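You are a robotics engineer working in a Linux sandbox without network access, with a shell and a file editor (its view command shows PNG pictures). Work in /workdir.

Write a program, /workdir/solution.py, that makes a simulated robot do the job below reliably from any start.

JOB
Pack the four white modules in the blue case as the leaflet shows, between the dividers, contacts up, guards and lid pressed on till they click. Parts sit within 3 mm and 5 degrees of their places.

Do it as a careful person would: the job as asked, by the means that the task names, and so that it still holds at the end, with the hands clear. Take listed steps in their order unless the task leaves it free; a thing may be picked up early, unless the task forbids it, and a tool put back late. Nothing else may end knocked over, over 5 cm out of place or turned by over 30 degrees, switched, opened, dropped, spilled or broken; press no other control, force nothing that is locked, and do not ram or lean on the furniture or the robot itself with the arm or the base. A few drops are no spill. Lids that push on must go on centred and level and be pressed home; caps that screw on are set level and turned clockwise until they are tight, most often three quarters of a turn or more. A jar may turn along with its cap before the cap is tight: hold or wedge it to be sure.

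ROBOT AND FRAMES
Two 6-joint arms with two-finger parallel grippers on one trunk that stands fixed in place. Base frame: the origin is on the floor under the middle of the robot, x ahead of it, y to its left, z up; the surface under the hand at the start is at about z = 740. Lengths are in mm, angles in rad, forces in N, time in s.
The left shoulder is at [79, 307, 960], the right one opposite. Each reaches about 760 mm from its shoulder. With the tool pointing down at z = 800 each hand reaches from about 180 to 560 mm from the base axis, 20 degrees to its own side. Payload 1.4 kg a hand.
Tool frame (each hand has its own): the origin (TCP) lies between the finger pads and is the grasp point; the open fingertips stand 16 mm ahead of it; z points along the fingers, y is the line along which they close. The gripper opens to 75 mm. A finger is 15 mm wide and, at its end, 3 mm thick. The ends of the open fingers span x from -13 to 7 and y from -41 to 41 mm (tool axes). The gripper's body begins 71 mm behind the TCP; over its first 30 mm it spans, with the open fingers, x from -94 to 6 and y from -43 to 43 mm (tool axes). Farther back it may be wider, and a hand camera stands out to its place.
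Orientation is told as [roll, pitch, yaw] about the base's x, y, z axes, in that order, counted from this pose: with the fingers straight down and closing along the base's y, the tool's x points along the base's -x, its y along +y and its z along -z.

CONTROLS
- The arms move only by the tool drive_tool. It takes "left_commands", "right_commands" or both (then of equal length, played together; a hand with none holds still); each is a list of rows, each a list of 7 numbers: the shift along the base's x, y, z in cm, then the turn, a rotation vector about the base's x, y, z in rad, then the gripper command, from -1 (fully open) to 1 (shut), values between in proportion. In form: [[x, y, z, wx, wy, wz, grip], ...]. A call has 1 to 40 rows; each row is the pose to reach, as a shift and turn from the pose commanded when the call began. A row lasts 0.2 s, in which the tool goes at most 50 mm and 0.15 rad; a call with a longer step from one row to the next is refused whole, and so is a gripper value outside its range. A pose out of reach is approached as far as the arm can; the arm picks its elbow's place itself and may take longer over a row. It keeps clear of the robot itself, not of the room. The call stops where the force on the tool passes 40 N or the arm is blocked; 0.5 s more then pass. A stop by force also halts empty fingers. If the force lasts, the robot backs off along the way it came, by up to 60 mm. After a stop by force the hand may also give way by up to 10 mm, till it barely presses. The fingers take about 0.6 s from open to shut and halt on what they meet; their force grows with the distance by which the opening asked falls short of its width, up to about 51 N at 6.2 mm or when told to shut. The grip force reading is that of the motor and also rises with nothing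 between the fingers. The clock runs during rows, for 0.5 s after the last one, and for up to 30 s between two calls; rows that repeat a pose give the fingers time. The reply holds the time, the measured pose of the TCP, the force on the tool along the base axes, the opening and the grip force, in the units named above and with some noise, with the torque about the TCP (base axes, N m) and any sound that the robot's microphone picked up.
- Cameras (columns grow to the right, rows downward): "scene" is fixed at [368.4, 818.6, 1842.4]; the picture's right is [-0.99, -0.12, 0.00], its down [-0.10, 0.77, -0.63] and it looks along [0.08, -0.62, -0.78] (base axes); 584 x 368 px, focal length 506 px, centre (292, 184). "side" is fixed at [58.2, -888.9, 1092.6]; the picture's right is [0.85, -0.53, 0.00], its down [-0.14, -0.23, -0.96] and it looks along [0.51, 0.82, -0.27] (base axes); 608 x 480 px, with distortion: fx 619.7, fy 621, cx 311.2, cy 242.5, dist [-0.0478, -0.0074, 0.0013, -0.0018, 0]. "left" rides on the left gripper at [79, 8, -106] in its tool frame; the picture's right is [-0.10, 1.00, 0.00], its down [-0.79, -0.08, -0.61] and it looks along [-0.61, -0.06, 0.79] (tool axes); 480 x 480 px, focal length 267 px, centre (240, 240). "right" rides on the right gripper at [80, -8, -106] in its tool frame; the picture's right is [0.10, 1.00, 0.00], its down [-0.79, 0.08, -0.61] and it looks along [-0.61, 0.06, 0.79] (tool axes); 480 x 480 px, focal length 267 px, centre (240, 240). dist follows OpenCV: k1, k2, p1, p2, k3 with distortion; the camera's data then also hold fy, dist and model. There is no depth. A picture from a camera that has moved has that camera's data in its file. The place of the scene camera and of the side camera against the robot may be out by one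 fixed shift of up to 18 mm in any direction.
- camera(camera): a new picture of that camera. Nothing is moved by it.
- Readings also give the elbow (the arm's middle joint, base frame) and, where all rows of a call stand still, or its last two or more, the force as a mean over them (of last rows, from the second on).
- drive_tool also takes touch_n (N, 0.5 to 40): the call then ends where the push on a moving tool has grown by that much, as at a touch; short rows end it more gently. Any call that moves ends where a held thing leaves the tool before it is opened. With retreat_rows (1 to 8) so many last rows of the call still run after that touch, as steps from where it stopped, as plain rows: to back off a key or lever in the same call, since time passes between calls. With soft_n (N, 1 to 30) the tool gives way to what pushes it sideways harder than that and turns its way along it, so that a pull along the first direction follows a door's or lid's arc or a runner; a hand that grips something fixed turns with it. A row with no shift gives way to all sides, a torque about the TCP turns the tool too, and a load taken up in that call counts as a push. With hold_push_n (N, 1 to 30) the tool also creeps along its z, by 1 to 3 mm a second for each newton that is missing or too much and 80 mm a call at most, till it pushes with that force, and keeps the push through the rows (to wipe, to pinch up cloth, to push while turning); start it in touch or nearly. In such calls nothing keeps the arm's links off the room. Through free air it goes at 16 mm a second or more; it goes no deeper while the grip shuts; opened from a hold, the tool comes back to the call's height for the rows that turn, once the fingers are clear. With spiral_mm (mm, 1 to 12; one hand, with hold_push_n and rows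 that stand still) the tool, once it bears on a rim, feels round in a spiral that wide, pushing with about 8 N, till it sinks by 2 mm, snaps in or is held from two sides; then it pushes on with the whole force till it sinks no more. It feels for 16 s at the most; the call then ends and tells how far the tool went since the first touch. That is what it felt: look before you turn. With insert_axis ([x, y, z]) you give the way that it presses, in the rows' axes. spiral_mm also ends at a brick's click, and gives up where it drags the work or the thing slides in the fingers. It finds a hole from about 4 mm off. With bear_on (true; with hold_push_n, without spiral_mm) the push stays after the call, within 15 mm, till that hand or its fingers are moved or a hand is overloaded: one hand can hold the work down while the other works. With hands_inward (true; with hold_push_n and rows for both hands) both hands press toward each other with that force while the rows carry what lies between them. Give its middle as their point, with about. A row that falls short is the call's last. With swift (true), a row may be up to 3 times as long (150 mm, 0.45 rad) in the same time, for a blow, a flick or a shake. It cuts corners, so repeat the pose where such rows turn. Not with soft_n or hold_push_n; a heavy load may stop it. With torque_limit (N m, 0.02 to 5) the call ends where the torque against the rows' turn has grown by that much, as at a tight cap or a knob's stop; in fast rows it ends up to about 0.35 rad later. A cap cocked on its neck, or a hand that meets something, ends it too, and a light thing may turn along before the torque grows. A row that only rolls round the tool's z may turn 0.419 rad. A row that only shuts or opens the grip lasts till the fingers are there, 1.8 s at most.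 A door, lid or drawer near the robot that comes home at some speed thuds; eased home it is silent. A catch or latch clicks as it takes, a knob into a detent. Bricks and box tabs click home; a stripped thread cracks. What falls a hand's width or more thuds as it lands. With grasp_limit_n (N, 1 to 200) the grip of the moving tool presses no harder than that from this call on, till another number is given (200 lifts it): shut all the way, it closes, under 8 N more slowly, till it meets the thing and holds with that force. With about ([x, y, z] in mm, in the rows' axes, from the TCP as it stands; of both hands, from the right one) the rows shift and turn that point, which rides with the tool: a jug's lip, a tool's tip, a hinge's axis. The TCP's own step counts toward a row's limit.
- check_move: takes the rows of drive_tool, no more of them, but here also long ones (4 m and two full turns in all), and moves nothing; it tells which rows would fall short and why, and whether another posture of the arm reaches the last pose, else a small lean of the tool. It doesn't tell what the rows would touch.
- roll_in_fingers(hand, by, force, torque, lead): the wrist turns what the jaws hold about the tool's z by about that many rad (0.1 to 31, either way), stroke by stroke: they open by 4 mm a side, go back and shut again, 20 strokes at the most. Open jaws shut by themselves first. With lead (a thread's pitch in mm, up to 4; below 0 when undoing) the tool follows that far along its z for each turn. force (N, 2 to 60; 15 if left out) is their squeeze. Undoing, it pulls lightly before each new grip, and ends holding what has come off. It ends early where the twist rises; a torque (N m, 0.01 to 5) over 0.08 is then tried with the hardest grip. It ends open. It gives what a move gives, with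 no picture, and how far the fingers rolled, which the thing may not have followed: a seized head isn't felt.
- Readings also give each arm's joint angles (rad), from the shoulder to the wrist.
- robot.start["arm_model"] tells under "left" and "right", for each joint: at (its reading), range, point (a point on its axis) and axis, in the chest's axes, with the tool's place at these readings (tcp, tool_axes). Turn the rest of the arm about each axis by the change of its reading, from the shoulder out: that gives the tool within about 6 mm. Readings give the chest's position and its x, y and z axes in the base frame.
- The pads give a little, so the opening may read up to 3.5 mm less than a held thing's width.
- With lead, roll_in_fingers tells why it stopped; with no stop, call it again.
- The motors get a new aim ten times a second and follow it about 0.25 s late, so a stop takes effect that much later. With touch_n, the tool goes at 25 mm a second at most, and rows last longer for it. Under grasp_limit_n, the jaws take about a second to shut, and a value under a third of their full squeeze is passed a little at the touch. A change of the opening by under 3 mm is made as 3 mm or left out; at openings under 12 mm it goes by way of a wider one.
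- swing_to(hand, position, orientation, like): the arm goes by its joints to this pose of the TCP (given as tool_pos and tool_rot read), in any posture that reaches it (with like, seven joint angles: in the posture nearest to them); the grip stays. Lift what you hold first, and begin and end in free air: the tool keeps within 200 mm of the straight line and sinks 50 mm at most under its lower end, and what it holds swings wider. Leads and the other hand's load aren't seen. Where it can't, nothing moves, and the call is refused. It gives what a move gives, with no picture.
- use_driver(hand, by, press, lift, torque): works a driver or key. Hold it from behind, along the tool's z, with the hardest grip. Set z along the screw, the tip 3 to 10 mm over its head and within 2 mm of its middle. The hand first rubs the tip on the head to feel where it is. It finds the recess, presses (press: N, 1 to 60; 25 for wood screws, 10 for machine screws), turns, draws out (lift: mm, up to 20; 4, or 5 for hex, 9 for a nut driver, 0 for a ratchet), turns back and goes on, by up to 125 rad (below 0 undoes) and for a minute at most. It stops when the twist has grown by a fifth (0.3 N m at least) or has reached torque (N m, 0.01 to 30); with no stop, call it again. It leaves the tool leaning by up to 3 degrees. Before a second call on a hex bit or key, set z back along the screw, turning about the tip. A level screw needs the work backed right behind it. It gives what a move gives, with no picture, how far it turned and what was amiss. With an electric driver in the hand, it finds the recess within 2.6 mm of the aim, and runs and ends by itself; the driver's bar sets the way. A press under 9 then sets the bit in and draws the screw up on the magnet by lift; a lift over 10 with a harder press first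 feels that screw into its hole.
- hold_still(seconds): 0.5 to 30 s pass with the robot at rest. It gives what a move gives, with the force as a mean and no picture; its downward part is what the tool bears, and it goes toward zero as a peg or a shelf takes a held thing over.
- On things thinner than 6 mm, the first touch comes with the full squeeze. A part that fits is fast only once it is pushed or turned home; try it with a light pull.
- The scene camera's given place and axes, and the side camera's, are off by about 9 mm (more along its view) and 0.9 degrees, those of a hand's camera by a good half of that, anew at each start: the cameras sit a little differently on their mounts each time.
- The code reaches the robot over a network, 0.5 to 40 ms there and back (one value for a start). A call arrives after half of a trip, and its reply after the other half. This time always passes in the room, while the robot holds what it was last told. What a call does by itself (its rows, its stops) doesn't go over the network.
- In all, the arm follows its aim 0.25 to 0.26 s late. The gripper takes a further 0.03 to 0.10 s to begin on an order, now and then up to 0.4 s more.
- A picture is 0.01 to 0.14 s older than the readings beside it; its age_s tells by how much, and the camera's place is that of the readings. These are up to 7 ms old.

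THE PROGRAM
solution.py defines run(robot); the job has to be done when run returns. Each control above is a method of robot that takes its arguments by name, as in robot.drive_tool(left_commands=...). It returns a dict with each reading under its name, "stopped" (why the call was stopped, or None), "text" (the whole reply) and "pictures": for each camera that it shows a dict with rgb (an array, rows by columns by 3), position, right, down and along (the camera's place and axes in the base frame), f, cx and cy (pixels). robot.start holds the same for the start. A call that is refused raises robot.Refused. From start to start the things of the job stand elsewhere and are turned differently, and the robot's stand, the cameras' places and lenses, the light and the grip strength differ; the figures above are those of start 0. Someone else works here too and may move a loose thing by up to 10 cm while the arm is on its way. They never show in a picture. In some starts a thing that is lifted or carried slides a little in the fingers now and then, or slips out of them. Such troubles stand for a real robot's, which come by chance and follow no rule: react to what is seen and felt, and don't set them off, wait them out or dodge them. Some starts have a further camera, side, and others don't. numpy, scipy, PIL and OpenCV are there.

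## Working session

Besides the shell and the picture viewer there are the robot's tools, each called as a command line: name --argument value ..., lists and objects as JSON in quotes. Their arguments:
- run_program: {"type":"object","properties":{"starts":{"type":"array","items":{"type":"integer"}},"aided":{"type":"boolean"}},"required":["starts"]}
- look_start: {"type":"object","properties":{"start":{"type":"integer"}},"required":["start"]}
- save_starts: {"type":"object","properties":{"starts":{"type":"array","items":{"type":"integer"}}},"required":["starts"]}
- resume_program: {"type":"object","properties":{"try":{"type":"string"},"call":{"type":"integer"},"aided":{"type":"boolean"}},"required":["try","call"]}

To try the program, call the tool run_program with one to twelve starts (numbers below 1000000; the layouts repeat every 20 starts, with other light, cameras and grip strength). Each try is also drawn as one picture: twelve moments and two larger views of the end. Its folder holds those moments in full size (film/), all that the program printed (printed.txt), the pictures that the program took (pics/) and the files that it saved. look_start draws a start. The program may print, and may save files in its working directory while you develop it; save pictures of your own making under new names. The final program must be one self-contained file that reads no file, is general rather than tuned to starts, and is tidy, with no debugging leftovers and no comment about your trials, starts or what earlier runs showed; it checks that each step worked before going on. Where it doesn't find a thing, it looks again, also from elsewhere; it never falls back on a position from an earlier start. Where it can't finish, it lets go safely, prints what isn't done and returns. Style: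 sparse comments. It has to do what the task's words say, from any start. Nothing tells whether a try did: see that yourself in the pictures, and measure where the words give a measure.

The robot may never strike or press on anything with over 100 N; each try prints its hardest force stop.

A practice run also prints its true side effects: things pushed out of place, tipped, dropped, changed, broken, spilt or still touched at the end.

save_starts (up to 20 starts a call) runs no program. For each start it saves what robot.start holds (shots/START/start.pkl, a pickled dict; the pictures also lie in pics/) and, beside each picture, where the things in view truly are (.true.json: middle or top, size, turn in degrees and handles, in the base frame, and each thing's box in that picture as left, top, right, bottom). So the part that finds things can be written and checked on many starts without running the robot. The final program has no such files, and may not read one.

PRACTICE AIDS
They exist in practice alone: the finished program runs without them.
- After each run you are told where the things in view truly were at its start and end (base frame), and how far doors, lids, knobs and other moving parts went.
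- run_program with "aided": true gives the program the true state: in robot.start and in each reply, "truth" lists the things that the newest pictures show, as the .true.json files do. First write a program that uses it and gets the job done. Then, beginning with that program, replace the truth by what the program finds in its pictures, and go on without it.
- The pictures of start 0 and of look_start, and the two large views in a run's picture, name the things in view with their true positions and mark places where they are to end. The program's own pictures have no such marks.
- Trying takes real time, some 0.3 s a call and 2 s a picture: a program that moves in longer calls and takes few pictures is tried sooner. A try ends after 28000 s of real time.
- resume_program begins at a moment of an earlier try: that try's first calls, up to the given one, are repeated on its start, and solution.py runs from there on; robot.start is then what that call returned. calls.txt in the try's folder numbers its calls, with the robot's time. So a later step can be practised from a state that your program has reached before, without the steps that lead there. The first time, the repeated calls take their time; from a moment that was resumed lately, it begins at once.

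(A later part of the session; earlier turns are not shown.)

```bash
cd /workdir && cat src/f_hand.py src/g_world.py
```

```text
SAFE = TABLE + 95
SHOULDER = np.eye(6)[1]
STIFFNESS = np.array([80, 80, 80, 10, 10, 10]) * 1e3
HAND_BALLS = np.array([(-44, 0, -88, 75), (-48, 0, -150, 55), (97, 0, -125, 36), (-15, 0, -35, 55), (0, 0, 0, 42)])


class Mishap(Exception):
    """A step did not go as it should."""


def tool_pose(position, yaw=0.0, lean=0.0):
    return pose(position, turn((0, 0, yaw)) @ turn((0, -lean, 0)) @ DOWN)


def gap(balls, others):
    return (norm(balls[:, None, :3] - others[:, :3], axis=2) - balls[:, None, 3] - others[:, 3]).min()


class Hand(Arm):
    """An arm's moves, with whatever it holds."""

    def __init__(self, robot, side, filter_):
        super().__init__(robot, side, filter_)
        self.held, self.other, self.heard = None, None, ''
        self.home = self.linkage.solve(tool_pose((250, 1.2 * self.linkage.base[1], 960)))

    def read(self, reply):
        super().read(reply)
        self.heard = reply['text'].lower()

    def cargo(self):
        return apply(self.held.local, self.held.shape.box) if self.held else np.zeros((1, 3))

    def lowest(self, q):
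        return apply(self.tool(q), np.vstack([hand_shape(75).corners, self.cargo()]))[:, 2].min()

    def balls(self, q):
        tool, joints, _ = self.linkage.chain(q + self.bias(q))
        links = np.vstack([np.linspace(joints[k], joints[k + 1], 5) for k in (1, 2, 3)])
        return np.vstack([np.c_[links, np.full(len(links), 50)], np.c_[apply(tool, HAND_BALLS[:, :3]), HAND_BALLS[:, 3]],
                          np.c_[apply(tool, self.cargo()), np.full(len(self.cargo()), 10)]])

    def lever(self, q):
        """Drop of the tool for each radian of the shoulder."""
        return -self.linkage.slopes(q, self.linkage.chain(q)[0][:3, 3])[2, 1]

    def upward(self, q, height):
        """Joint poses straight up from q; where the reach ends, the shoulder alone lifts on."""
        tool, path, count = self.tool(q), [q], max(1, int(np.ceil(height / 10)))
        for k in range(1, count + 1):
            step = self.solve(above(tool, height * k / count), -0.03)
            path.append(path[-1] - SHOULDER * height / count / self.lever(path[-1]) if step is None else step)
        return path

    def raised(self, q):
        for _ in range(2):
            q = q - SHOULDER * max(0, SAFE - self.lowest(q)) / self.lever(q)
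        return q

    def run(self, path, **options):
        if not self.follow(path, **options):
            raise Mishap(f'the {self.side} arm was stopped: {self.reply["stopped"]}')

    def travel(self, goal):
        """Up, across at a safe height and down; the other arm makes room first."""
        up, down = (self.upward(q, SAFE - self.lowest(q)) if self.lowest(q) < SAFE - 3 else [q] for q in (self.q, goal))
        span = down[-1] - up[-1]
        count = int(np.ceil(np.abs(span * (1, 1, 1, 0.7, 0.7, 0.7)).max() / (0.05 if self.held else 0.07))) + 1
        shares = (1 - np.cos(np.pi * np.arange(1, count + 1) / count)) / 2
        path = up[1:] + [self.raised(up[-1] + share * span) for share in shares] + down[-2::-1]
        self.make_room(path)
        self.run(path)

    def make_room(self, path):
        other = self.other
        balls = other.balls(other.q)
        if np.abs(other.q - other.home).max() > 0.2 and min(gap(self.balls(q), balls) for q in path) < 10:
            other.travel(other.home)

    def go(self, tool, height=0, free=True):
        """To a tool pose or so far over it: in a line if that is near, else over everything."""
        goal = self.solve(tool)
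        if goal is None:
            raise Mishap(f'the {self.side} arm cannot reach its aim')
        goal = self.upward(goal, height)[-1]
        tool = self.tool(goal)
        shift = tool[:3, 3] - self.pose[:3, 3]
        if norm(shift[:2]) > 30 or norm(turn_vector(tool[:3, :3] @ self.pose[:3, :3].T)) > 0.25:
            return self.travel(goal)
        path = np.linspace(self.q, goal, int(norm(shift) / 8) + 3)[1:]
        places = np.linspace(self.pose[:3, 3], tool[:3, 3], len(path) + 1)[1:]
        line = [self.solve(pose(place, self.tool(q)[:3, :3])) for place, q in zip(places, path)]
        self.run([q for q in line[:-1] if q is not None] + [goal], free=free)

    def rise(self, height):
        self.run(self.upward(self.q, height)[1:], free=False)

    def open_to(self, opening):
        self.play([self.command] * 2, grip=float(np.clip(1 - opening / 37.5, -1, 1)))

    def close(self, force):
        for _ in range(4):
            before = self.width
            self.play([self.command] * 2, grip=1.0, grasp_limit_n=force)
            if abs(self.width - before) < 1:
                return

    def align(self, aim, point, tolerance):
        """Nudges the wrist till the shoulder's arc leads a point of the tool to where the aim has it."""
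        joints, rest = [1, 3, 4, 5], self.lead(self.q, np.zeros(6))
        for _ in range(10):
            here = apply(self.pose, point)
            slopes = self.linkage.slopes(self.q + self.bias(self.q), here)[[0, 1, 2, 5]][:, joints]
            error = np.r_[apply(aim, point) - here, turn_vector(aim[:3, :3] @ self.pose[:3, :3].T)[2]]
            change = np.zeros(6)
            change[joints] = np.linalg.solve(slopes, error)
            change *= np.abs(change) * (0, 0, 0, 280, 200, 100) > tolerance
            if not change.any():
                return True
            self.nudge(np.clip(change, -0.03, 0.03), rest)
            rest = self.command
        return False

    def sink(self, height, point, force=3.0):
        """Lowers a point of the tool by the shoulder alone; False if it meets more than that force."""
        command = np.where(SHOULDER, self.lead(self.q, SHOULDER) - 0.008, self.lead(self.q, np.zeros(6)))
        for _ in range(8):
            short, lever = apply(self.pose, point)[2] - height, self.lever(self.q)
            room = force * lever / STIFFNESS[1] + self.lead(self.q, SHOULDER)[1] - command[1]
            if short < 0.6 or room < 0.002:
                break
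            steps = np.linspace(command, command + SHOULDER * min(max(short / lever, 0.003), room), 3)
            command = steps[-1]
            self.play(steps)
        return apply(self.pose, point)[2] - height < 1.5

    def bear(self, q, ways, force, point):
        """Goes to q, with what more it takes for a point of the tool to exert this force."""
        slopes = self.linkage.slopes(q, apply(self.linkage.chain(q)[0], point))
        command = self.lead(q, ways) + force @ slopes[:3] / STIFFNESS
        self.play([*np.linspace(self.command, command, 4)[1:], command])

    def push(self, force, point):
        self.bear(self.q, np.array([0, 1, 1, 0, 0, 0]), np.array([0, 0, -force]), point)

    def feed(self, tool, height, point, most, aside=(0, 0)):
        """Moves straight up or down to that height over a tool pose, leaning harder where it sticks."""
        base, level, force = self.solve(tool, -0.06), apply(tool, point)[2], 0
        way = np.sign(level + height - apply(self.pose, point)[2])
        while base is not None and force <= most:
            now = apply(self.pose, point)[2] - level
            step = min(way * (height - now), 14)
            if step < 0.8:
                return True
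            here, there = (self.upward(base, now + way * part)[-1] for part in (0, step))
            ways = np.sign(there - here) * (np.abs(there - here) > 2e-4 * step)
            self.bear(there, ways, force * np.r_[aside, way], point)
            if way * (apply(self.pose, point)[2] - level - now) < 0.5 * step:
                force += 3 + force // 4
        return False

    def relax(self):
        self.play(np.linspace(self.command, self.lead(self.q, np.zeros(6)), 4)[1:])
class World:
    """The things of the job and what the hand cameras tell about them."""

    def __init__(self, robot):
        self.robot, self.filter = robot, Filter()
        self.hands = self.left, self.right = [Hand(robot, side, self.filter) for side in ('left', 'right')]
        self.left.other, self.right.other = self.right, self.left
        shapes = [CASE, LID, RACK, CROSS, LONG, LONG] + [MODULE] * 4 + [GUARD] * 4
        self.things = [Thing(self.filter, shape) for shape in shapes]
        self.case, self.lid, self.rack = self.things[:3]
        self.front = 450.0
        for divider, (_, local) in zip(self.things[3:6], RACK_SLOTS):
            divider.put(self.rack, local, np.array([2, 0.3, 0.3, 0.02, 0.003, 0.005]))

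    def known(self, but=()):
        return [thing for thing in self.things if thing.placed and thing not in but]

    def snap(self, hand):
        for each in self.hands:
            each.age()
        view = View(self.robot.camera(camera=hand.side)['pictures'][hand.side], hand.camera.pose)
        view.hand = hand
        return view

    def scene(self, view, but=(), near=None):
        """Shapes in the camera's frame; with near, only those that may overlap that thing in the picture."""
        view.camera = view.hand.camera.pose
        items = [(hand_shape(round(hand.width)), hand.pose) for hand in self.hands]
        items += [(thing.shape, thing.pose) for thing in self.known(but)]
        items = [(shape, inv(view.camera) @ t) for shape, t in items]
        if near is None:
            return items

        def cone(shape, t):
            centre = apply(t, shape.centre)
            return centre / norm(centre), np.arcsin(min(shape.radius / norm(centre), 1))

        way, width = cone(near.shape, inv(view.camera) @ near.pose)
        return [item for item in items if np.arccos(np.clip(cone(*item)[0] @ way, -1, 1)) < width + cone(*item)[1]]

    def measure(self, view, thing, stray=SHIFTED, least=0.6):
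        """Fits a thing in the picture: True if it is there, False if not, None if it cannot be seen."""
        camera = view.hand.camera
        guess, _, doubt = self.filter.relate(camera, thing)
        fit = Fit(view, thing.shape, guess, 2 * doubt + np.diag(stray ** 2), self.scene(view, [thing], thing))
        if fit.expected < 25:
            return None
        if fit.share < least or fit.count < 14:
            return False
        if self.filter.surprise(camera, thing, fit) > 25:
            thing.loosen(2 * stray)
        self.filter.update(camera, thing, fit)
        thing.sightings += 1
        return True

    def find_fingers(self, hand, views):
        fit = TipFit(views, inv(hand.camera.local), hand.width)
        if fit.found:
            self.filter.update(hand.camera, hand, fit)
        return fit.found

    def find_front(self, view):
        """The bench's near edge, where its green ends."""
        grid = np.stack(np.meshgrid(np.arange(120, 450, 3.0), np.arange(-200, 200, 10.0), TABLE), -1)[:, :, 0]
        pixels = view.project(apply(inv(view.hand.camera.pose), grid))
        seen = view.inside(pixels)
        green = ((view.likeness(view.sample(pixels), GREEN) > 0.4) & seen).sum(0) > 0.4 * seen.sum(0)
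        edges = np.flatnonzero(green[1:] & ~green[:-1] & (seen.sum(0)[:-1] > 12))
        if len(edges):
            self.front = grid[0, edges[0] + 1, 0]

    def study(self, view, shapes=(CASE, RACK, LID, GUARD, MODULE)):
        """Checks the things that lie on the bench, and looks for those whose place is not known."""
        for shape in shapes:
            loose = [thing for thing in self.things if thing.shape is shape and thing.parent is None]
            for thing in loose:
                thing.known = thing.known and self.measure(view, thing, least=0.5 if shape is RACK else 0.7) is not False
            if all(thing.known for thing in loose):
                continue
            for t in Finder(view, FULL_RACK if shape is RACK else shape, [np.eye(4)], self.scene(view)).guesses():
                missing = [thing for thing in loose if not thing.known]
                self.adopt(view, min(missing, key=lambda thing: norm(thing.pose[:3, 3] - t[:3, 3])), t)
                if all(thing.known for thing in loose):
                    break

    def adopt(self, view, thing, t):
        """Takes a thing to lie at this pose if its edges bear that out."""
        camera, shape = view.hand.camera, FULL_RACK if thing is self.rack else thing.shape
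        if thing is not self.rack and abs(wrap(yaw_of(t) - yaw_of(thing.pose))) > np.pi / 2:
            t = t @ HALF_TURN
        eye, slopes = camera.locate()
        slopes = adjoint(inv(t)) @ slopes
        doubt = slopes @ self.filter.doubt @ slopes.T + np.diag(np.square([4, 4, 0.4, 0.003, 0.003, 0.06]))
        doubt = np.linalg.inv(np.linalg.inv(doubt) + np.diag([0.01, 0.01, 0, 0, 0, 0]))
        fit = Fit(view, shape, inv(eye) @ t, doubt, self.scene(view))
        thing.known = fit.share > 0.77 and fit.count > 25
        if not thing.known:
            return
        if not thing.sightings or self.filter.surprise(camera, thing, fit) > 25:
            thing.put(None, t, LYING)
            thing.sightings = 0
        self.filter.update(camera, thing, fit)
        thing.sightings += 1
```

```bash
cd /workdir && cat src/h_plans.py
```

```text
HALF_TURN = flat_pose(0, 0, np.pi, 0)
TIP = np.array([0, 0, FINGERTIP])
Hold = collections.namedtuple('Hold', 'width depth offsets force entries')
HOLDS = {LONG: Hold(3.1, 11, (0,), 60, (43,)), CROSS: Hold(3.1, 11, (0,), 60, (44, 23)),
         MODULE: Hold(32.4, 14, (0,), 30, (45,)), GUARD: Hold(38.4, 9.5, (0,), 15, (11.5,)),
         LID: Hold(15.4, 19, (0,), 60, (33, 11)), CASE: Hold(3.0, 8, (0,), 40, ())}
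Plan = collections.namedtuple('Plan', 'hand thing grasp grip goal')


def grip_pose(tip, yaw, lean, tilt=0.0):
    """Tool pose with the fingertips' lowest corner at the height of tip, leaning about the closing line."""
    axes = turn((0, 0, yaw)) @ turn((tilt, 0, 0)) @ turn((0, -lean, 0)) @ DOWN
    return pose(np.add(tip, (0, 0, 5 * abs(np.sin(lean)))), axes) @ pose(-TIP)


def clearance(points, tools, things):
    """Least distance of points that ride with the tool from these things."""
    cloud = np.vstack([apply(tool, points) for tool in tools])
    return min([thing.shape.distance(apply(inv(thing.pose), cloud)).min() for thing in things] + [99.0])


def approach(hand, tool, straight):
    """Tool poses over this one, if the arm can come straight down that far with some room in its joints."""
    ends = [hand.solve(above(tool, height), 0.04) for height in (0, straight)]
    if any(q is None for q in ends):
        return None
    return [hand.tool(q) for q in hand.upward(ends[0], 60)[::2]]


def plan_carry(world, things, goals):
    """The most upright grip by which one of these things can be taken to one of the goals."""
    shape = things[0].shape
    hold = HOLDS[shape]
    fingers = hand_shape(round(hold.width + 22)).points
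    leans, tilts = np.radians([0, 8, -8, 16, -16, 24, -24, 32]), np.radians([0, 4, -4, 8, -8, 11, -11, 14, -14, 17, -17])
    options = sorted(itertools.product(leans, tilts if shape in (LONG, CROSS) else tilts[:3], hold.offsets, (0, np.pi)),
                     key=lambda option: option[0] ** 2 + 8 * option[1] ** 2)
    for least in (8, 2):
        for (lean, tilt, offset, yaw), thing, hand in itertools.product(options, things, world.hands):
            tip = (offset, 0, shape.height - hold.depth)
            grasp, grip = grip_pose(tip, yaw, lean, tilt), grip_pose(tip, yaw, lean)
            tools, others = approach(hand, thing.pose @ grasp, 14), world.known([thing])
            if tools is None or clearance(fingers, tools, others) < least:
                continue
            for goal in goals:
                inside = thing.shape.distance(goal[:3, 3] - world.case.pose[:3, 3]) < 70
                tools = approach(hand, goal @ grip, max(hold.entries) + 14)
                if tools and clearance(fingers, tools, [t for t in others if not inside or t.parent is None
                                                        and t is not world.case]) > least:
                    return Plan(hand, thing, grasp, grip, goal)
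    return None


def footprint(thing):
    x, y = thing.shape.half[:2]
    corners = np.array([(x, y, 0), (-x, y, 0), (-x, -y, 0), (x, -y, 0), (x, y, 0)])
    return apply(thing.pose, np.vstack([np.linspace(a, b, int(norm(b - a) / 12) + 2)
                                        for a, b in itertools.pairwise(corners)]))[:, :2]


def passing(shape, places, points):
    """Least distance of points from a shape's footprint at each place (x, y, yaw)."""
    offset = (points @ (1, 1j) - (places[..., :2] @ (1, 1j))[..., None]) * np.exp(-1j * places[..., 2:])
    return np.maximum(np.abs(offset.real) - shape.half[0], np.abs(offset.imag) - shape.half[1]).min(-1)


def plan_slide(world, thing, goals, grips, opening):
    """A way along the bench to one of the goals (x, y, yaw, cost), a grip for it, and what has to make room."""
    shape, start = thing.shape, np.r_[thing.pose[:2, 3], yaw_of(thing.pose)]
    goals = np.array(goals, float)
    goals[:, 2] = start[2] + wrap(goals[:, 2] - start[2], np.pi)
    bends = np.array(list(itertools.product((0, -45, 45), (0, -45, 45), (0, -0.5, 0.5))))
    routes, costs = [], []
    for goal, bend in itertools.product(goals, bends):
        via = (start + goal[:3]) / 2 + bend * (1, 1, goal[2] - start[2])
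        routes.append(np.vstack([np.linspace(start, via, 8), np.linspace(via, goal[:3], 8)[1:]]))
        costs.append(goal[3] + 0.002 * norm(bend[:2]) + 0.05 * abs(bend[2]))
    routes, costs = np.array(routes), np.array(costs)
    depth = np.abs(np.cos(routes[..., 2])) * shape.half[0] + np.abs(np.sin(routes[..., 2])) * shape.half[1]
    far = routes[..., 0] + depth
    costs[(far.max(1) > far[:, 0] + 5) | ((routes[..., 0] - depth).min(1) < world.front - 20)] = np.inf
    others, blocks = [other for other in world.known([thing]) if other.parent in (None, world.rack)], []
    for other in others:
        distance, small = passing(shape, routes, footprint(other)), other.shape in (GUARD, MODULE)
        blocks.append((distance.min(1) < min(18, distance[0, 0] - 3)) | (distance[:, -1] < (45 if small else 12)))
        costs[blocks[-1]] += 1 if small else np.inf
    fingers = hand_shape(opening).points
    for k in np.argsort(costs)[:min(40, np.isfinite(costs).sum())]:
        blockers = [other for other, block in zip(others, blocks) if block[k]]
        for grip, hand in itertools.product(grips, world.hands[::-1]):
            tools = [flat_pose(*place) @ grip for place in routes[k]]
            if all(approach(hand, tool, 14) for tool in (tools[0], tools[-1], *tools[2:-1:3])):
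                tools += approach(hand, tools[0], 14)
                if clearance(fingers, tools, [other for other in others if other not in blockers]) > 8:
                    return Plan(hand, thing, grip, grip, routes[k]), blockers
    raise Mishap(f'there is no way to bring the {shape.name} within reach')


def free_spots(world, thing, route=None):
    """Poses on the bench with room round them, near the arm on the thing's side."""
    side = 1 if thing.pose[1, 3] > world.case.pose[1, 3] else -1
    spots = np.array(list(itertools.product(np.arange(world.front + 55, 500, 25), side * np.arange(150, 460, 25))))
    places = np.c_[spots, np.arctan2(spots[:, 1] - 300 * side, spots[:, 0] - 60)]
    room = np.min([passing(thing.shape, places, footprint(other)) for other in world.known([thing])], axis=0)
    if route is not None:
        room = np.minimum(room, [passing(CASE, route, spot[None]).min() - thing.shape.half[0] for spot in spots])
    cost = np.maximum(65 - room, 0) + 0.02 * norm(spots - (360, 260 * side), axis=1)
    return [flat_pose(*places[k]) @ half for k in np.argsort(cost)[:8] if room[k] > 25 for half in (np.eye(4), HALF_TURN)]


def plan_watch(hand, target, balls):
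    """Joint angles from which this hand's camera sees the target from the side, clear of the other arm."""
    heading = np.arctan2(*(target - hand.linkage.base)[1::-1])
    options = itertools.product((270, 310, 350, 400), np.arange(-1.0, 1.01, 0.2), (0.45, 0.6, 0.75), (0, 0.5, -0.5, 1, -1))
    for distance, bearing, height, roll in sorted(
            options, key=lambda o: o[0] / 60 + abs(o[1]) + 2 * abs(o[2] - 0.6) + 0.4 * abs(o[3])):
        way = turn((0, 0, heading + bearing)) @ turn((0, height, 0))[:, 0]
        axes = turn(way * roll) @ tool_pose(0, heading + bearing, 1.3 - height)[:3, :3]
        q = hand.solve(pose(target - distance * way, axes) @ pose(-hand.camera.local[:3, 3]), 0.1)
        if q is None or hand.lowest(q) < SAFE:
            continue
        own = hand.balls(q)
        if gap(own, balls) > 15 and (own[:, 0] - own[:, 3])[np.abs(own[:, 1]) < 230].min(initial=999) > 110:
            return q
    return None


def plan_press(world, top):
    """A hand and a tool pose with the shut fingertips on this point, nearly upright."""
    hands = sorted(world.hands, key=lambda hand: norm(top - hand.linkage.base))
    for lean, hand in itertools.product((0, 0.12, 0.25, 0.4), hands):
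        tool = grip_pose(top, np.arctan2(*(top - hand.linkage.base)[1::-1]), lean)
        if approach(hand, tool, 14):
            return hand, tool
    raise Mishap('no hand reaches the place to press')
```

```bash
cd /workdir && cat src/i_job.py
```

```text
LOOKOUTS = {'left': [((350, 130, 1030), -0.1, 0.4), ((270, 170, 970), 0, 0.05)],
            'right': [((270, -170, 970), 0, 0.05), ((350, -200, 1030), 0, 0.4), ((340, -500, 1030), -0.2, 0.4),
                      ((260, -500, 970), -0.15, 0.05)]}
SLID = np.array([1.5, 0.5, 1.5, 0.008, 0.03, 0.008])
SEATED = np.array([0.8, 0.5, 1.5, 0.015, 0.015, 0.01])


class Job(World):
    def calibrate(self):
        for hand in self.hands:
            hand.anchor()
        for hand in self.hands:
            views = [View(self.robot.start['pictures'][hand.side], np.eye(4))]
            for k, lookout in enumerate(LOOKOUTS[hand.side][::-1] * 2):
                hand.go(tool_pose(*lookout))
                views.append(self.snap(hand))
                if k and self.find_fingers(hand, views):
                    break

    def survey(self):
        """Looks round, from other places each time, till everything has been seen twice."""
        for shift in ((0, 0, 0), (40, 50, -30), (20, -50, 20), (70, 0, -60)):
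            for hand in self.hands:
                for position, yaw, lean in LOOKOUTS[hand.side]:
                    hand.go(tool_pose(np.add(position, shift), yaw, lean))
                    view = self.snap(hand)
                    self.study(view)
                    if lean < 0.1 and abs(position[1]) < 200:
                        self.find_front(view)
                    if all(thing.known and thing.sightings > 1 for thing in self.things if thing.parent is None):
                        return
        raise Mishap('not everything was found')

    def look(self, hand, things, stray=SHIFTED):
        """Measures these things in a new picture, and returns those that are not where they should be."""
        view = self.snap(hand)
        return [thing for thing in things if self.measure(view, thing, SLID if thing.parent else stray) is False]

    def near(self, thing):
        others = [other for other in self.known([thing]) if other.parent is None]
        return sorted(others, key=lambda other: norm(other.pose[:3, 3] - thing.pose[:3, 3]))[:2]

    def pick(self, plan):
        hand, thing, hold = plan.hand, plan.thing, HOLDS[plan.thing.shape]
        hand.grip = 1 - (hold.width + 24) / 37.5
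        for height in (35, 14):
            hand.go(thing.pose @ plan.grasp, hold.depth + height)
            view = self.snap(hand)
            lost = [t for t in [*self.near(thing), thing] if self.measure(view, t, least=0.7 if t is thing else 0.4) is False]
            if lost:
                self.study(view, {t.shape for t in lost})
                raise Mishap(f'the {lost[0].shape.name} is not where it was')
        aim = thing.pose @ plan.grasp
        hand.go(aim, 3)
        hand.align(aim, TIP, 0.8)
        hand.sink(apply(aim, TIP)[2], TIP)
        note('pick error', untwist(inv(aim) @ hand.pose))
        hand.relax()
        racked = thing.parent is self.rack
        hand.close(10 if racked else hold.force)
        note('width', hand.width)
        offset = untwist(inv(hand.pose) @ thing.pose @ plan.grip) * (1, 0, 1, 0, 1, 0)
        thing.put(hand, twist(offset) @ inv(plan.grip), SLID)
        hand.held = thing
        self.check_grip(hand)
        if racked:
            ok = hand.feed(hand.pose, 16, TIP, 18, aside=hand.pose[:2, 2])
            note('drawn', ok, hand.width)
            if not ok:
                raise Mishap(f'the {thing.shape.name} sticks in the rack')
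            hand.relax()
            hand.close(hold.force)

    def check_grip(self, hand):
        if hand.width < HOLDS[hand.held.shape].width - 4:
            raise Mishap(f'the {hand.held.shape.name} is not in the fingers')

    def release(self, hand, parent, local, spread):
        thing, hand.held = hand.held, None
        hand.relax()
        hand.open_to(HOLDS[thing.shape].width + 16)
        thing.put(parent, local, spread)
        hand.rise(HOLDS[thing.shape].depth + 25)

    def release_on_bench(self, hand):
        t = hand.held.pose
        self.release(hand, None, flat_pose(*t[:2, 3], yaw_of(t)), 2 * SHIFTED)

    def set_aside(self, thing, route=None):
        plan = plan_carry(self, [thing], free_spots(self, thing, route))
        if plan is None:
            raise Mishap(f'there is no room to set a {thing.shape.name} aside')
        hand = plan.hand
        self.pick(plan)
        hand.go(plan.goal @ inv(thing.local), 20)
        self.look(hand, [thing, *self.near(thing)])
        self.check_grip(hand)
        hand.go(plan.goal @ inv(thing.local), 4)
        hand.sink(TABLE - 3, thing.local[:3, 3], force=2)
        self.release_on_bench(hand)
        self.look(hand, [thing])

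    def fetch_case(self):
        """Slides the case to where both arms reach it, its long side toward the robot."""
        case, nearest = self.case, max(self.front + 66, 345)
        goals = [(nearest + x, y, np.pi / 2 + yaw, x / 100 + abs(y + 10) / 150 + abs(yaw))
                 for x in (0, 20) for y in (-50, -30, -10, 10, 30) for yaw in (0, -0.15, 0.15)]
        walls = [((x, y, 39), yaw) for x in (0, 35, -35, 70, -70) for y in (51.9, -51.9) for yaw in (0, np.pi)]
        walls += [((x, y, 39), yaw) for y in (0, 33, -33) for x in (101.7, -101.7) for yaw in (np.pi / 2, -np.pi / 2)]
        grips = [grip_pose(tip, yaw, lean) for lean in (0, 0.2, -0.2, 0.4) for tip, yaw in walls]
        while not (-12 < case.pose[0, 3] - nearest < 35 and abs(case.pose[1, 3] + 10) < 55
                   and abs(wrap(yaw_of(case.pose) - np.pi / 2, np.pi)) < 0.25):
            plan, blockers = plan_slide(self, case, goals, grips, 27)
            note('slide', plan.hand.side, plan.goal[[0, 7, -1]], [b.shape.name for b in blockers])
            if blockers:
                self.set_aside(blockers[0], plan.goal)
                continue
            self.pick(plan)
            self.drag(plan)
            self.release_on_bench(plan.hand)
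            plan.hand.rise(50)
            self.study(self.snap(plan.hand), [CASE])

    def drag(self, plan):
        hand, route = plan.hand, plan.goal
        start = inv(flat_pose(*route[0])) @ hand.pose
        path = [hand.solve(flat_pose(*place) @ start) for place in route[1:]]
        path = [q for q in path if q is not None]
        hand.make_room(path)
        hand.run(path, free=False)

    def post_watcher(self, hand, tools):
        """Brings the other hand's camera to where it sees the case beside the working hand."""
        watcher, target = hand.other, apply(self.case.pose, (0, 0, 55))
        balls = np.vstack([hand.balls(q) for q in map(hand.solve, tools) if q is not None])
        seen = apply(inv(watcher.camera.pose), target)
        if gap(watcher.balls(watcher.q), balls) < 10 or abs(seen[1] / seen[2] + 0.38) > 0.12 or abs(seen[0] / seen[2]) > 0.25:
            q = plan_watch(watcher, target, balls)
            note('watch', q, None if q is None else watcher.tool(q)[:3, 3])
            watcher.travel(watcher.home if q is None else q)

    def inspect(self, hand, parent):
        """Both cameras measure the held thing against the place where it is to go."""
        thing = hand.held
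        self.check_grip(hand)
        thing.loosen(0.3 * SLID)
        self.case.loosen(0.1 * SHIFTED)
        things = [self.case, thing] + [t for t in self.known() if t is parent and t is not self.case]
        if thing.shape is CROSS:
            things += [t for t in self.known() if t.shape is LONG]
        lost = [self.look(each, things) for each in (hand.other, hand)]
        if thing in lost[0] and thing in lost[1]:
            raise Mishap(f'the {thing.shape.name} is not seen in the fingers')

    def seat(self, plan, parent, local):
        hand, thing, entries = plan.hand, plan.thing, HOLDS[plan.thing.shape].entries

        def aim(height):
            return above(parent.pose @ local, height) @ inv(thing.local)

        def height():
            return thing.pose[2, 3] - (parent.pose @ local)[2, 3]

        def error():
            return untwist(inv(parent.pose @ local) @ thing.pose) * [1, 1, 1, 1e3, 1e3, 1e3]

        origin = lambda: thing.local[:3, 3]
        hand.go(aim(entries[0]), 22)
        self.post_watcher(hand, [aim(0), aim(entries[0] + 22)])
        self.inspect(hand, parent)
        note('hover', error())
        for entry in entries:
            for _ in range(4):
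                hand.go(aim(entry), 5, free=entry == entries[0])
                hand.align(aim(entry), origin(), 1.0)
                for _ in range(3):
                    self.inspect(hand, parent)
                    before = thing.pose
                    note('near', error())
                    ok = hand.align(aim(entry), origin(), 0.5)
                    if norm(thing.pose[:2, 3] - before[:2, 3]) < 1.5:
                        break
                note('aligned', ok, error())
                ok = hand.sink((parent.pose @ local)[2, 3] + entry - 6, origin())
                note('sunk', ok, error())
                self.case.loosen(0.5 * SHIFTED)
                thing.loosen(SLID)
                self.inspect(hand, parent)
                corners = apply(inv(parent.pose @ local) @ thing.pose, thing.shape.box[::2])[:, 2]
                note('in', error(), corners)
                if corners.max() < entry - 2:
                    break
            else:
                raise Mishap(f'the {thing.shape.name} does not go in')
        ok = hand.feed(aim(0), 0, origin(), 12)
        note('down', ok, error())
        for force in (5, 15, 28):
            hand.push(force, apply(thing.local, (0, 0, thing.shape.height)))
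            note('push', force, error(), hand.reply[hand.side + '_force'])
            if height() < 1 and thing.shape not in (GUARD, LID):
                break
        self.release(hand, parent, local, SEATED)
        self.case.loosen(SHIFTED)
        lost = [self.look(each, [self.case, thing]) for each in (hand.other, hand)]
        note('seated', error(), lost)

    def pack(self, shape, parent, place):
        things = [thing for thing in self.known() if thing.shape is shape and thing.parent in (None, self.rack)]
        goals = [parent.pose @ place @ half for half in (np.eye(4), HALF_TURN)]
        plan = plan_carry(self, things, goals)
        if plan is None:
            raise Mishap(f'no hand can take a {shape.name} to its place')
        note('PACK', shape.name, plan.hand.side, plan.thing.pose[:3, 3], turn_vector(plan.grasp[:3, :3] @ DOWN))
        local = inv(parent.pose) @ plan.goal
        self.pick(plan)
        self.seat(plan, parent, local)
        return plan.thing

    def fetch_lid(self):
        """Draws the lid closer by its handle till it can be lifted upright."""
        lid = self.lid
        goals = [self.case.pose @ pose((0, 0, 37)) @ half for half in (np.eye(4), HALF_TURN)]
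        while plan_carry(self, [lid], goals) is None:
            way = lid.pose[:2, 1] * np.sign(lid.pose[0, 1])
            far = np.sign(lid.pose[0, 1])
            places = [(*(lid.pose[:2, 3] - pull * way + (0, y)), yaw_of(lid.pose), abs(y) / 100)
                      for pull in np.arange(30, 260, 15) for y in (0, -25, 25)]
            places = [(*p[:3], p[3] + abs(norm(p[:2] - self.right.linkage.base[:2]) - 460) / 50) for p in places]
            grips = [grip_pose((0, far * (22 + 18 * np.tan(lean)), 46), far * np.pi / 2 + yaw, lean)
                     for lean in (0.3, 0.45, 0.6, 0.7, 0.8, 0.9) for yaw in (0,)]
            plan, _ = plan_slide(self, lid, places, grips, 36)
            hand = plan.hand
            note('rake', plan.goal[[0, 7, -1]], turn_vector(plan.grasp[:3, :3] @ DOWN))
            hand.grip = 1 - 36 / 37.5
            hand.go(lid.pose @ plan.grasp, 40)
            self.look(hand, [lid])
            aim = lid.pose @ plan.grasp
            hand.go(aim, 4)
            hand.sink(apply(aim, TIP)[2], TIP)
            self.drag(plan)
            hand.go(pose(np.r_[12 * way, 6]) @ hand.pose, free=False)
            hand.rise(60)
            lid.put(None, pose(np.r_[12 * way, 0]) @ flat_pose(*plan.goal[-1]), 3 * SHIFTED)
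            self.study(self.snap(hand), [LID])

    def attempt(self, step, *details):
        for _ in range(4):
            try:
                return step(*details)
            except Mishap as mishap:
                note('MISHAP', mishap)
                if any(hand.held for hand in self.hands):
                    raise
                if not all(thing.known for thing in self.things):
                    self.survey()
        raise Mishap('too many')

    def work(self):
        self.calibrate()
        self.survey()
        note('front', self.front)
        self.attempt(self.fetch_case)
        for y in (14.4, -14.4):
            self.attempt(self.pack, LONG, self.case, pose((0, y, 4.5)))
        self.attempt(self.pack, CROSS, self.case, flat_pose(0, 0, np.pi / 2, 4.5))
        modules = [self.attempt(self.pack, MODULE, self.case, pose((x, y, 3))) for x in (49.5, -49.5) for y in (33.2, -33.2)]
        for module in modules:
            self.attempt(self.pack, GUARD, module, pose((0, 0, 52.7)))
        self.attempt(self.fetch_lid)
        self.attempt(self.pack, LID, self.case, pose((0, 0, 37)))
        for hand in self.hands:
            hand.travel(hand.home)


def run(robot):
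    Job(robot).work()
```

```bash
cd /workdir && cat dev/build.py dev/rec.py dev/replay.py dev/sh.py dev/n.sh dev/jl.py dev/zoom.py dev/fake.py dev/lib.py dev/layouts.py; ls runs; ls runs/017_start0
```

```text
import sys,glob
parts=[open(f).read().strip('\n') for f in sorted(glob.glob('/workdir/src/*.py')) if len(sys.argv)<3 or f.split('/')[-1][0] in sys.argv[2]]
if len(sys.argv)>1 and sys.argv[1]!='-': parts+=[open(f'/workdir/dev/{n}').read() for n in sys.argv[1].split(',')]
open('/workdir/solution.py','w').write('\n\n\n'.join(parts).rstrip('\n')+'\n')
import pickle,time,traceback
LOG=[];NOTES=open('notes.txt','w');FITS=[]
def fmt(a):
    if isinstance(a,np.ndarray): return np.array2string(a,precision=2,suppress_small=True,max_line_width=250).replace('\n','')
    if isinstance(a,float): return '%.2f'%a
    if isinstance(a,(list,tuple)): return '['+' '.join(map(fmt,a))+']'
    if isinstance(a,Thing): return a.shape.name
    return str(a)
def note(*a):
    print(len(LOG),*map(fmt,a),file=NOTES,flush=True)
class Rec:
    def __init__(s,r): s.r=r;s.start=r.start;s.n=0;s.f=open('log.pkl','wb');pickle.dump(r.start,s.f)
    def __getattr__(s,name):
        def call(**k):
            rep=getattr(s.r,name)(**k);e=dict(rep)
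            if 'pictures' in e: e['pictures']={c:{**p,'rgb':cv2.imencode('.png',p['rgb'])[1]} for c,p in e['pictures'].items()}
            LOG.append(name);pickle.dump((name,k,e),s.f);s.f.flush()
            t=rep.get('text','')
            if rep.get('stopped'): note('STOPPED',rep['stopped'])
            for l in t.split('\n'):
                if any(w in l.lower() for w in('sound','heard','click','thud','slip')): note('TEXT',l[:200])
            return rep
        return call
_measure=World.measure
_Fit=Fit
class Fit(_Fit):
    def __init__(s,view,shape,*a):
        super().__init__(view,shape,*a);FITS.append((len(LOG),view,shape,s));del FITS[:-60]
def measure(s,view,thing,*a,**k):
    r=_measure(s,view,thing,*a,**k);f=FITS[-1][3]
    if r is False or (r and f.share<.7): note('  fit',view.hand.side,thing,r,float(f.share),f.count,f.expected)
    return r
World.measure=measure
_run=run
def run(robot):
    t=time.time()
    try: _run(Rec(robot))
    except Exception: note(traceback.format_exc()[-900:]);print(traceback.format_exc()[-200:])
    note('real',time.time()-t,'cpu',time.process_time())
# usage: from a script: exec(lib); exec(replay); J=replay(run, upto)
def load(run):
    f=open(glob.glob(f'/workdir/runs/{run}*')[0]+'/log.pkl','rb') if not os.path.exists(f'/workdir/runs/{run}') else open(f'/workdir/runs/{run}/log.pkl','rb')
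    st=pickle.load(f);L=[]
    try:
        while 1: L.append(pickle.load(f))
    except Exception: pass
    return st,L
class End(BaseException): pass
class Play:
    Refused=KeyError
    def __init__(s,run,upto=10**9): s.start,s.L=load(run);s.upto=min(upto,len(s.L))
    def __getattr__(s,name):
        def call(**k):
            if len(LOG)>=s.upto: raise End
            n,k0,e=s.L[len(LOG)]
            if n!=name or ('camera' in k and k!=k0) or set(k)!=set(k0): print('DIVERGED at',len(LOG),n,name);raise End
            LOG.append(name);e=dict(e)
            if 'pictures' in e: e['pictures']={c:{**p,'rgb':cv2.imdecode(p['rgb'],1)} for c,p in e['pictures'].items()}
            return e
        return call
os.chdir('/workdir/view')
_src=open('/workdir/dev/rec.py').read()
exec(_src[:_src.index('_run=run')].replace("del FITS[:-60]","del FITS[:-400]"))
def replay(run,upto=10**9):
    J=Job(Play(run,upto))
    try: J.work()
    except End: pass
    except Mishap as e: print('Mishap',e)
    return J
def show(calls,scale=1.5,cols=3,crop=None):
    ims=[]
    for c in calls:
        F=[f for f in FITS if f[0]==c]
        im=draw(F[0][1],[f[3] for f in F],scale)
        if crop: im=im[int(crop[1]*scale):int(crop[3]*scale),int(crop[0]*scale):int(crop[2]*scale)].copy()
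        cv2.putText(im,f'{c} '+' '.join('%s%.2f'%(f[2].name[:2],f[3].share) for f in F),(5,18),0,.55,(0,255,255));ims.append(im)
    mont(ims,'/workdir/view/a.png',1,cols,False)
# sh.py RUN call [call..] : replay and draw fits
exec(open('/workdir/dev/lib.py').read());exec(open('/workdir/dev/replay.py').read())
a=sys.argv[2:];sc=1.5;crop=None
if '-s' in a: i=a.index('-s');sc=float(a[i+1]);del a[i:i+2]
if '-c' in a: i=a.index('-c');crop=list(map(int,a[i+1:i+5]));del a[i:i+5]
C=list(map(int,a));J=replay(sys.argv[1],max(C))
have=sorted({f[0] for f in FITS});C=sorted({max(h for h in have if h<=c) for c in C})
show(C,sc,min(len(C),3 if sc<=1.2 or crop else 2),crop)
# n.sh RUN from to : notes
awk -v a=${2:-0} -v b=${3:-99999} '$1+0>=a && $1+0<=b && $1+0>0' /workdir/runs/$1/notes.txt | grep -v '~~' | sed 's/  */ /g;s/\[ /[/g;s/\(\.[0-9]\)[0-9]/\1/g' | cut -c1-130
# jl.py RUN a b : joint log
exec(open('/workdir/dev/lib.py').read());exec(open('/workdir/dev/replay.py').read())
a,b=int(sys.argv[2]),int(sys.argv[3])
_play=Drive.play
def play(s,*A,**k):
    q=s.q;r=_play(s,*A,**k)
    if a<=len(LOG)<=b:
        f=lambda v:' '.join('%4.0f'%x for x in v)
        print(len(LOG),s.side[0],sys._getframe(1).f_code.co_name[:6].ljust(6),'dq',f((s.q-q)*1e3),'| c-q',f((s.command-s.q)*1e3),'| rest',f((s.lead(s.q,np.zeros(6))-s.q)*1e3),'| lag',f((s.lead(s.q,np.ones(6))-s.lead(s.q,np.zeros(6)))*1e3),'|',s.pose[:3,3],np.array(s.reply[s.side+'_force']).round(),s.width)
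    return r
Drive.play=play
replay(sys.argv[1],b)
# zoom.py RUN call x0 y0 x1 y1 [call x0 ...] (flipped picture coords, 480 px)
exec(open('/workdir/dev/lib.py').read());exec(open('/workdir/dev/replay.py').read())
st,L=load(sys.argv[1]);a=list(map(int,sys.argv[2:]));ims=[]
for c,x0,y0,x1,y1 in np.reshape(a,(-1,5)):
    while L[c-1][0]!='camera': c-=1
    p=list(L[c-1][2]['pictures'].values())[0];im=cv2.imdecode(p['rgb'],1)[::-1,::-1,::-1][y0:y1,x0:x1]
    s=520/max(im.shape[:2]);im=(255*(im/255.)**.6).astype(np.uint8);ims.append(cv2.resize(im,None,fx=s,fy=s,interpolation=cv2.INTER_CUBIC))
mont(ims,'/workdir/view/a.png',1,min(3,len(ims)),False)
# kinematic dry run of planner on true layouts (no vision)
exec(open('/workdir/dev/lib.py').read())
NAMES={'case':'transit case','lid':'case lid','module':'white module','guard':'contact guard','long divider':'long divider','cross divider':'cross divider'}
def note(*a):
    if VERB: print('  ',*[np.round(x,2).tolist() if isinstance(x,np.ndarray) else x for x in a])
VERB='-v' in sys.argv
def follow(self,path,free=True,**o):
    for q in path:
        STAT['gap']=min(STAT['gap'],gap(self.balls(q),self.other.balls(self.other.q)))
    self.q=np.array(path[-1]);STAT['rows']+=len(path);return True
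Hand.follow=follow;Hand.play=lambda s,*a,**k:True;Hand.align=lambda s,*a:True;Hand.feed=lambda s,t,h,*a,**k:(setattr(s,"q",s.upward(s.solve(t,-.06),h)[-1]),True)[1]
def sink(s,h,p,force=3):
    if s.held and s.held.shape in(GUARD,MODULE) and h<TABLE: h=TABLE
    s.q=s.q+SHOULDER*(apply(s.pose,p)[2]-h)/s.lever(s.q);return True
Hand.sink=sink
Job.look=lambda s,*a,**k:[];Job.measure=lambda s,*a,**k:True;Job.snap=lambda s,h:None;Job.study=lambda s,*a:None;Job.calibrate=lambda s:None;Job.check_grip=lambda s,h:None
for nm in('set_aside','drag','post_watcher'):
    def w(old,nm):
        def f(*a,**k): STAT[nm]=STAT.get(nm,0)+1;assert STAT[nm]<30;return old(*a,**k)
        return f
    setattr(Job,nm,w(getattr(Job,nm),nm))
_pc=plan_carry
def plan_carry(w,t,g):
    p=_pc(w,t,g)
    if p: r=p.grasp[:3,2];STAT['leans'].append('%s%s%d/%d'%(t[0].shape.name[0],p.hand.side[0].upper(),np.degrees(np.arcsin(abs(r[0])))+.5,np.degrees(np.arcsin(abs(r[1])))+.5))
    return p
for s in [int(a) for a in sys.argv[1:] if a!='-v'] or range(20):
    class R: start=pickle.load(open(f'/workdir/shots/{s}/start.pkl','rb'))
    J=Job(R);L=layout(s);STAT=dict(gap=999,rows=0,leans=[])
    def survey():
        for t in J.things:
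            if t.shape in(RACK,LONG,CROSS): continue
            u=[u for u in L if u['name']==NAMES[t.shape.name]]
            if not u: print('missing',t.shape.name);continue
            L.remove(u[0]);t.put(None,flat_pose(*u[0]['centre'][:2],np.radians(u[0]['yaw'])),SHIFTED)
        c=[u for u in L if u['name']=='cross divider'][0]['centre'];J.rack.put(None,flat_pose(c[0]+45,c[1],-np.pi/2),SHIFTED);J.front=c[0]-240
        for h in J.hands: h.q=h.home
    J.survey=survey;t0=time.time()
    try: J.work();r='ok'
    except (Mishap,AssertionError) as e: r=repr(e)
    print(s,r,'gap %.0f rows %d aside %d drag %d %.0fs'%(STAT['gap'],STAT['rows'],STAT.get('set_aside',0),STAT.get('drag',0),time.time()-t0),' '.join(STAT['leans']).replace('0/0',''))
import glob,pickle,sys,time,os
sys.path.insert(0,'/workdir/dev')
for f in sorted(glob.glob('/workdir/src/*.py')): exec(compile(open(f).read(),f,'exec'))
np.set_printoptions(precision=1,suppress=True,linewidth=170)
from mont import mont
from layouts import layout
def draw(view,fits,scale=2):
    im=cv2.resize(view.rgb.astype(np.uint8)[:,:,::-1],None,fx=scale,fy=scale,interpolation=cv2.INTER_CUBIC)
    im=np.clip(255*(im/255.)**.75,0,255).astype(np.uint8)
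    for f in fits:
        if not hasattr(f,'edges'): continue
        px=view.project(apply(f.pose,f.edges.points))
        for p,w,o in zip(px,f.weight,f.offset):
            col=(0,255,0) if w>0 and abs(o)<.5 else (0,255,255) if w>0 and abs(o)<1 else (255,0,255) if w>0 else (0,0,255)
            cv2.circle(im,tuple(np.round(((p+.5)*scale-.5)*8).astype(int)),6,col,-1,cv2.LINE_AA,3)
    return im[::-1,::-1].copy()
import json,glob,pickle,numpy as np
def layout(s):
    T={}
    for f in glob.glob(f'/workdir/shots/{s}/pics/*.true.json'):
        for t in json.load(open(f))['things']: T[(t['name'],tuple(t['centre']))]=t
    return list(T.values())
if __name__=='__main__':
    import cv2
    ims=[]
    for s in range(20):
        im=np.full((270,400,3),255,np.uint8)
        f=lambda x,y:(int(170-y*.33),int(290-x*.33))
        for t in layout(s):
            a=np.radians(t['yaw']);c=np.array(t['centre'][:2]);u=np.array([np.cos(a),np.sin(a)]);v=np.array([-u[1],u[0]])
            P=np.array([f(*(c+i*u*t['size'][0]/2+j*v*t['size'][1]/2)) for i,j in((1,1),(1,-1),(-1,-1),(-1,1))])
            col={'transit case':(255,0,0),'case lid':(255,150,0),'white module':(0,0,0),'contact guard':(0,0,255),'long divider':(120,120,120),'cross divider':(0,200,200)}.get(t['name'],(0,150,0))
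            cv2.polylines(im,[P],True,col,1,cv2.LINE_AA)
        for y in(300,-300):
            cv2.circle(im,f(60,y),int(485*.33),(200,200,200),1,cv2.LINE_AA)
        cv2.putText(im,str(s),(5,15),0,.5,(0,0,0));cv2.rectangle(im,(0,0),(399,269),(0,0,0))
        ims.append(im)
        names={t['name'] for t in layout(s)}
    print(names)
    cv2.imwrite('view/lay.png',np.vstack([np.hstack(ims[i:i+4]) for i in range(0,20,4)]))
002_start1
003_start0
004_start0
004_start1
005_start11
006_start11
007_start10
007_start11
008_start10
008_start11
009_start10
010_start2
011_start2
012_start9
013_start0
013_start11
013_start13
013_start15
013_start16
013_start4
013_start6
013_start9
014_start0
014_start10
015_start0
015_start10
016_start0
016_start10
017_start0
017_start10
calls.txt
film
film.png
log.pkl
notes.txt
pics
printed.txt
solution.py
```

View /workdir/start0/pics/000_scene.png

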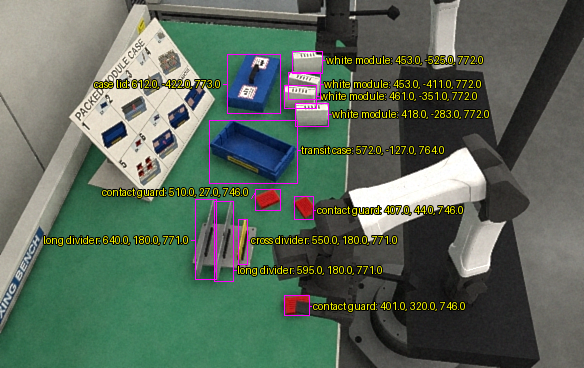

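```bash
cd /workdir && bash dev/n.sh 017_start10 95 320; cat runs/017_start10/printed.txt | tail -5; tail -3 runs/017_start10/calls.txt | cut -c1-300
```

```text
97 PACK long divider left [534.7 224.1 748.4 ] [0. 0. 0.]
104 pick error [-0.3 -0.5 0.8 0.0 0. 0. ]
107 width 2.6
109 drawn True 2.6
113 watch [0.2 -0.8 2.7 0.4 1.0 0.1] [229.4 -175.6 933.3]
116 hover [-4.5 -1.4 50.1 -7.4 31.0 7.2]
129 near [-3.4 -1.6 35.5 4.2 47.7 -0.2]
136 aligned True [-3.0 -1.3 35.5 5.0 46.0 0.0]
136 sunk True [-3.0 -1.3 35.5 5.0 46.0 0.0]
138 in [-4.3 -1.0 38.2 5.5 46.6 -0.4] [43.0 43.0 33.5 33.5]
149 near [1.8 -1.0 48.0 -6.3 -13.3 -0.6]
157 near [2.1 1.5 48.1 4.7 -15.3 0.8 ]
158 aligned True [1.8 0.6 48.1 1.0 -14.7 0.8]
161 sunk True [-0.5 -0.9 36.6 -9.9 2.4 0.9]
163 in [-0.4 -0.6 37.1 -7.1 5.1 -2.8] [37.6 37.6 36.6 36.6]
166 down True [-0.4 -0.0 -0.2 -2. -2.6 -2.9]
167 push 5 [-1.0 -0.3 -0.8 -2.8 -0.8 -2.9] [-1.9 1.1 8.4]
172 seated [-0.2 -2.3 1.4 -49.0 3.0 2.9] [[] []]
172 PACK long divider left [577.2 222.7 748.6] [0. 0. 3.1]
177 MISHAP the left arm cannot reach its aim
177 PACK long divider left [579.9 220.6 748.6 ] [0.0 0. 0. ]
190 pick error [-0.1 2.5 0.3 -0. -0.0 0. ]
193 width 2.6
195 drawn True 2.6
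198 watch [0.3 -0.6 2.7 0.1 1.1 0.2] [255.6 -156.8 915.7]
201 hover [3.0 0.1 61.2 -6.0 4.5 3.5]
205 near [2.4 1.0 50.3 6.1 -15.4 5.1]
208 aligned True [3.1 1.5 52.9 7.6 -18.0 2.3]
212 sunk False [1.7 0.8 41.1 -1.8 -1.4 2.5]
214 in [3.2 0.6 43.1 -2.7 -5.0 -0.1] [42.6 42.6 43.6 43.6]
220 near [1.6 0.3 45.2 2.9 -11.3 -0.4 ]
226 aligned True [1.8 0.4 46.8 3.2 -11.8 -0.4]
228 sunk True [-1.4 -1.2 36.7 -7.7 7.3 -0.1]
230 in [-0.0 -0.5 39.8 -8.8 1.6 -0.7] [39.9 39.9 39.6 39.6]
236 down True [1.1 0.7 0.7 -0.7 -3.9 -2.4]
237 push 5 [1.2 0.2 0.6 -0.9 -3.7 -3.5] [-1.8 2.9 8.1]
242 seated [0.1 -1.0 1.5 -40.1 2.2 3.2 ] [[] []]
242 PACK cross divider left [490.7 222.5 748.7] [0. 0. 0.]
251 pick error [-0.5 0.0 0.9 0.0 0.0 0. ]
254 width 2.3
256 drawn True 2.3
262 fit left long divider False 0.5 158 242
262 fit left long divider False 0.5 165 242
262 hover [-2.0 -3.3 60.1 5.2 1.0 0.3]
268 fit left long divider False 0.5 161 242
268 fit left long divider False 0.5 162 243
268 near [-0.0 -3.3 48.9 0.1 -6.4 -5.0]
272 fit left long divider False 0.5 160 240
272 fit left long divider False 0.5 161 244
272 near [0.1 -0.9 49.3 9.9 -7.8 -3.1]
273 aligned True [0.3 -1.3 49.2 8.8 -8.5 -3.1]
277 sunk True [-2.0 2.7 35.4 30.1 5.2 -3.0]
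279 fit left long divider False 0.5 157 234
279 fit left long divider False 0.5 158 232
279 in [-0.8 1.6 35.9 29.1 3.2 -2.2] [36.0 36.1 35.7 35.8]
283 fit left long divider False 0.5 157 238
283 fit left long divider False 0.5 148 223
283 near [-0.0 0.0 25.7 5.3 -9.7 -3.4]
284 aligned True [0.7 -1.1 25.7 1.5 -12.4 -3.4]
288 sunk True [-1.0 1.5 15.7 15.7 -2.2 -3.5 ]
290 fit left long divider False 0.4 150 229
290 in [-0.2 1.5 16.1 15.7 -4.2 -3.2] [15.8 15.9 16.3 16.3]
295 down False [0.2 0.4 1.4 7.9 -7.6 -3.2]
296 push 5 [0.4 0.2 2.2 6.5 -8.5 -3.2] [-0.4 0.4 8.3]
297 push 15 [-0.2 0.7 0.4 9.7 -6.3 -3.8] [0.2 0.0 18.8]
302 seated [0.2 -0.6 0.5 5.4 0.6 -1.2] [[] []]
302 PACK module right [438.8 -480.0 740.0] [0. 0. 0.]
306 fit right module False 0.0 0 86
306 fit right module False 0.0 0 86
306 MISHAP the module is not where it was
307 STOPPED stopped in row 2 (right hand): the force on the tool passed its limit at 40 N (the readings are from after the stop); 
307 , MODULE, self.case, pose((x, y, 3))) for x in (49.5, -49.5) for y in (33.2, -33.2)]
307 real 471.8 cpu 39.1
ath>.Mishap: the left arm was stopped: stopped in row 2 (right hand): the force on the tool passed its limit at 40 N (the readings are from after the stop); the commanded pose is now the measured one

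305 436.2 s drive_tool
306 436.2 s camera
307 438.7 s drive_tool
```

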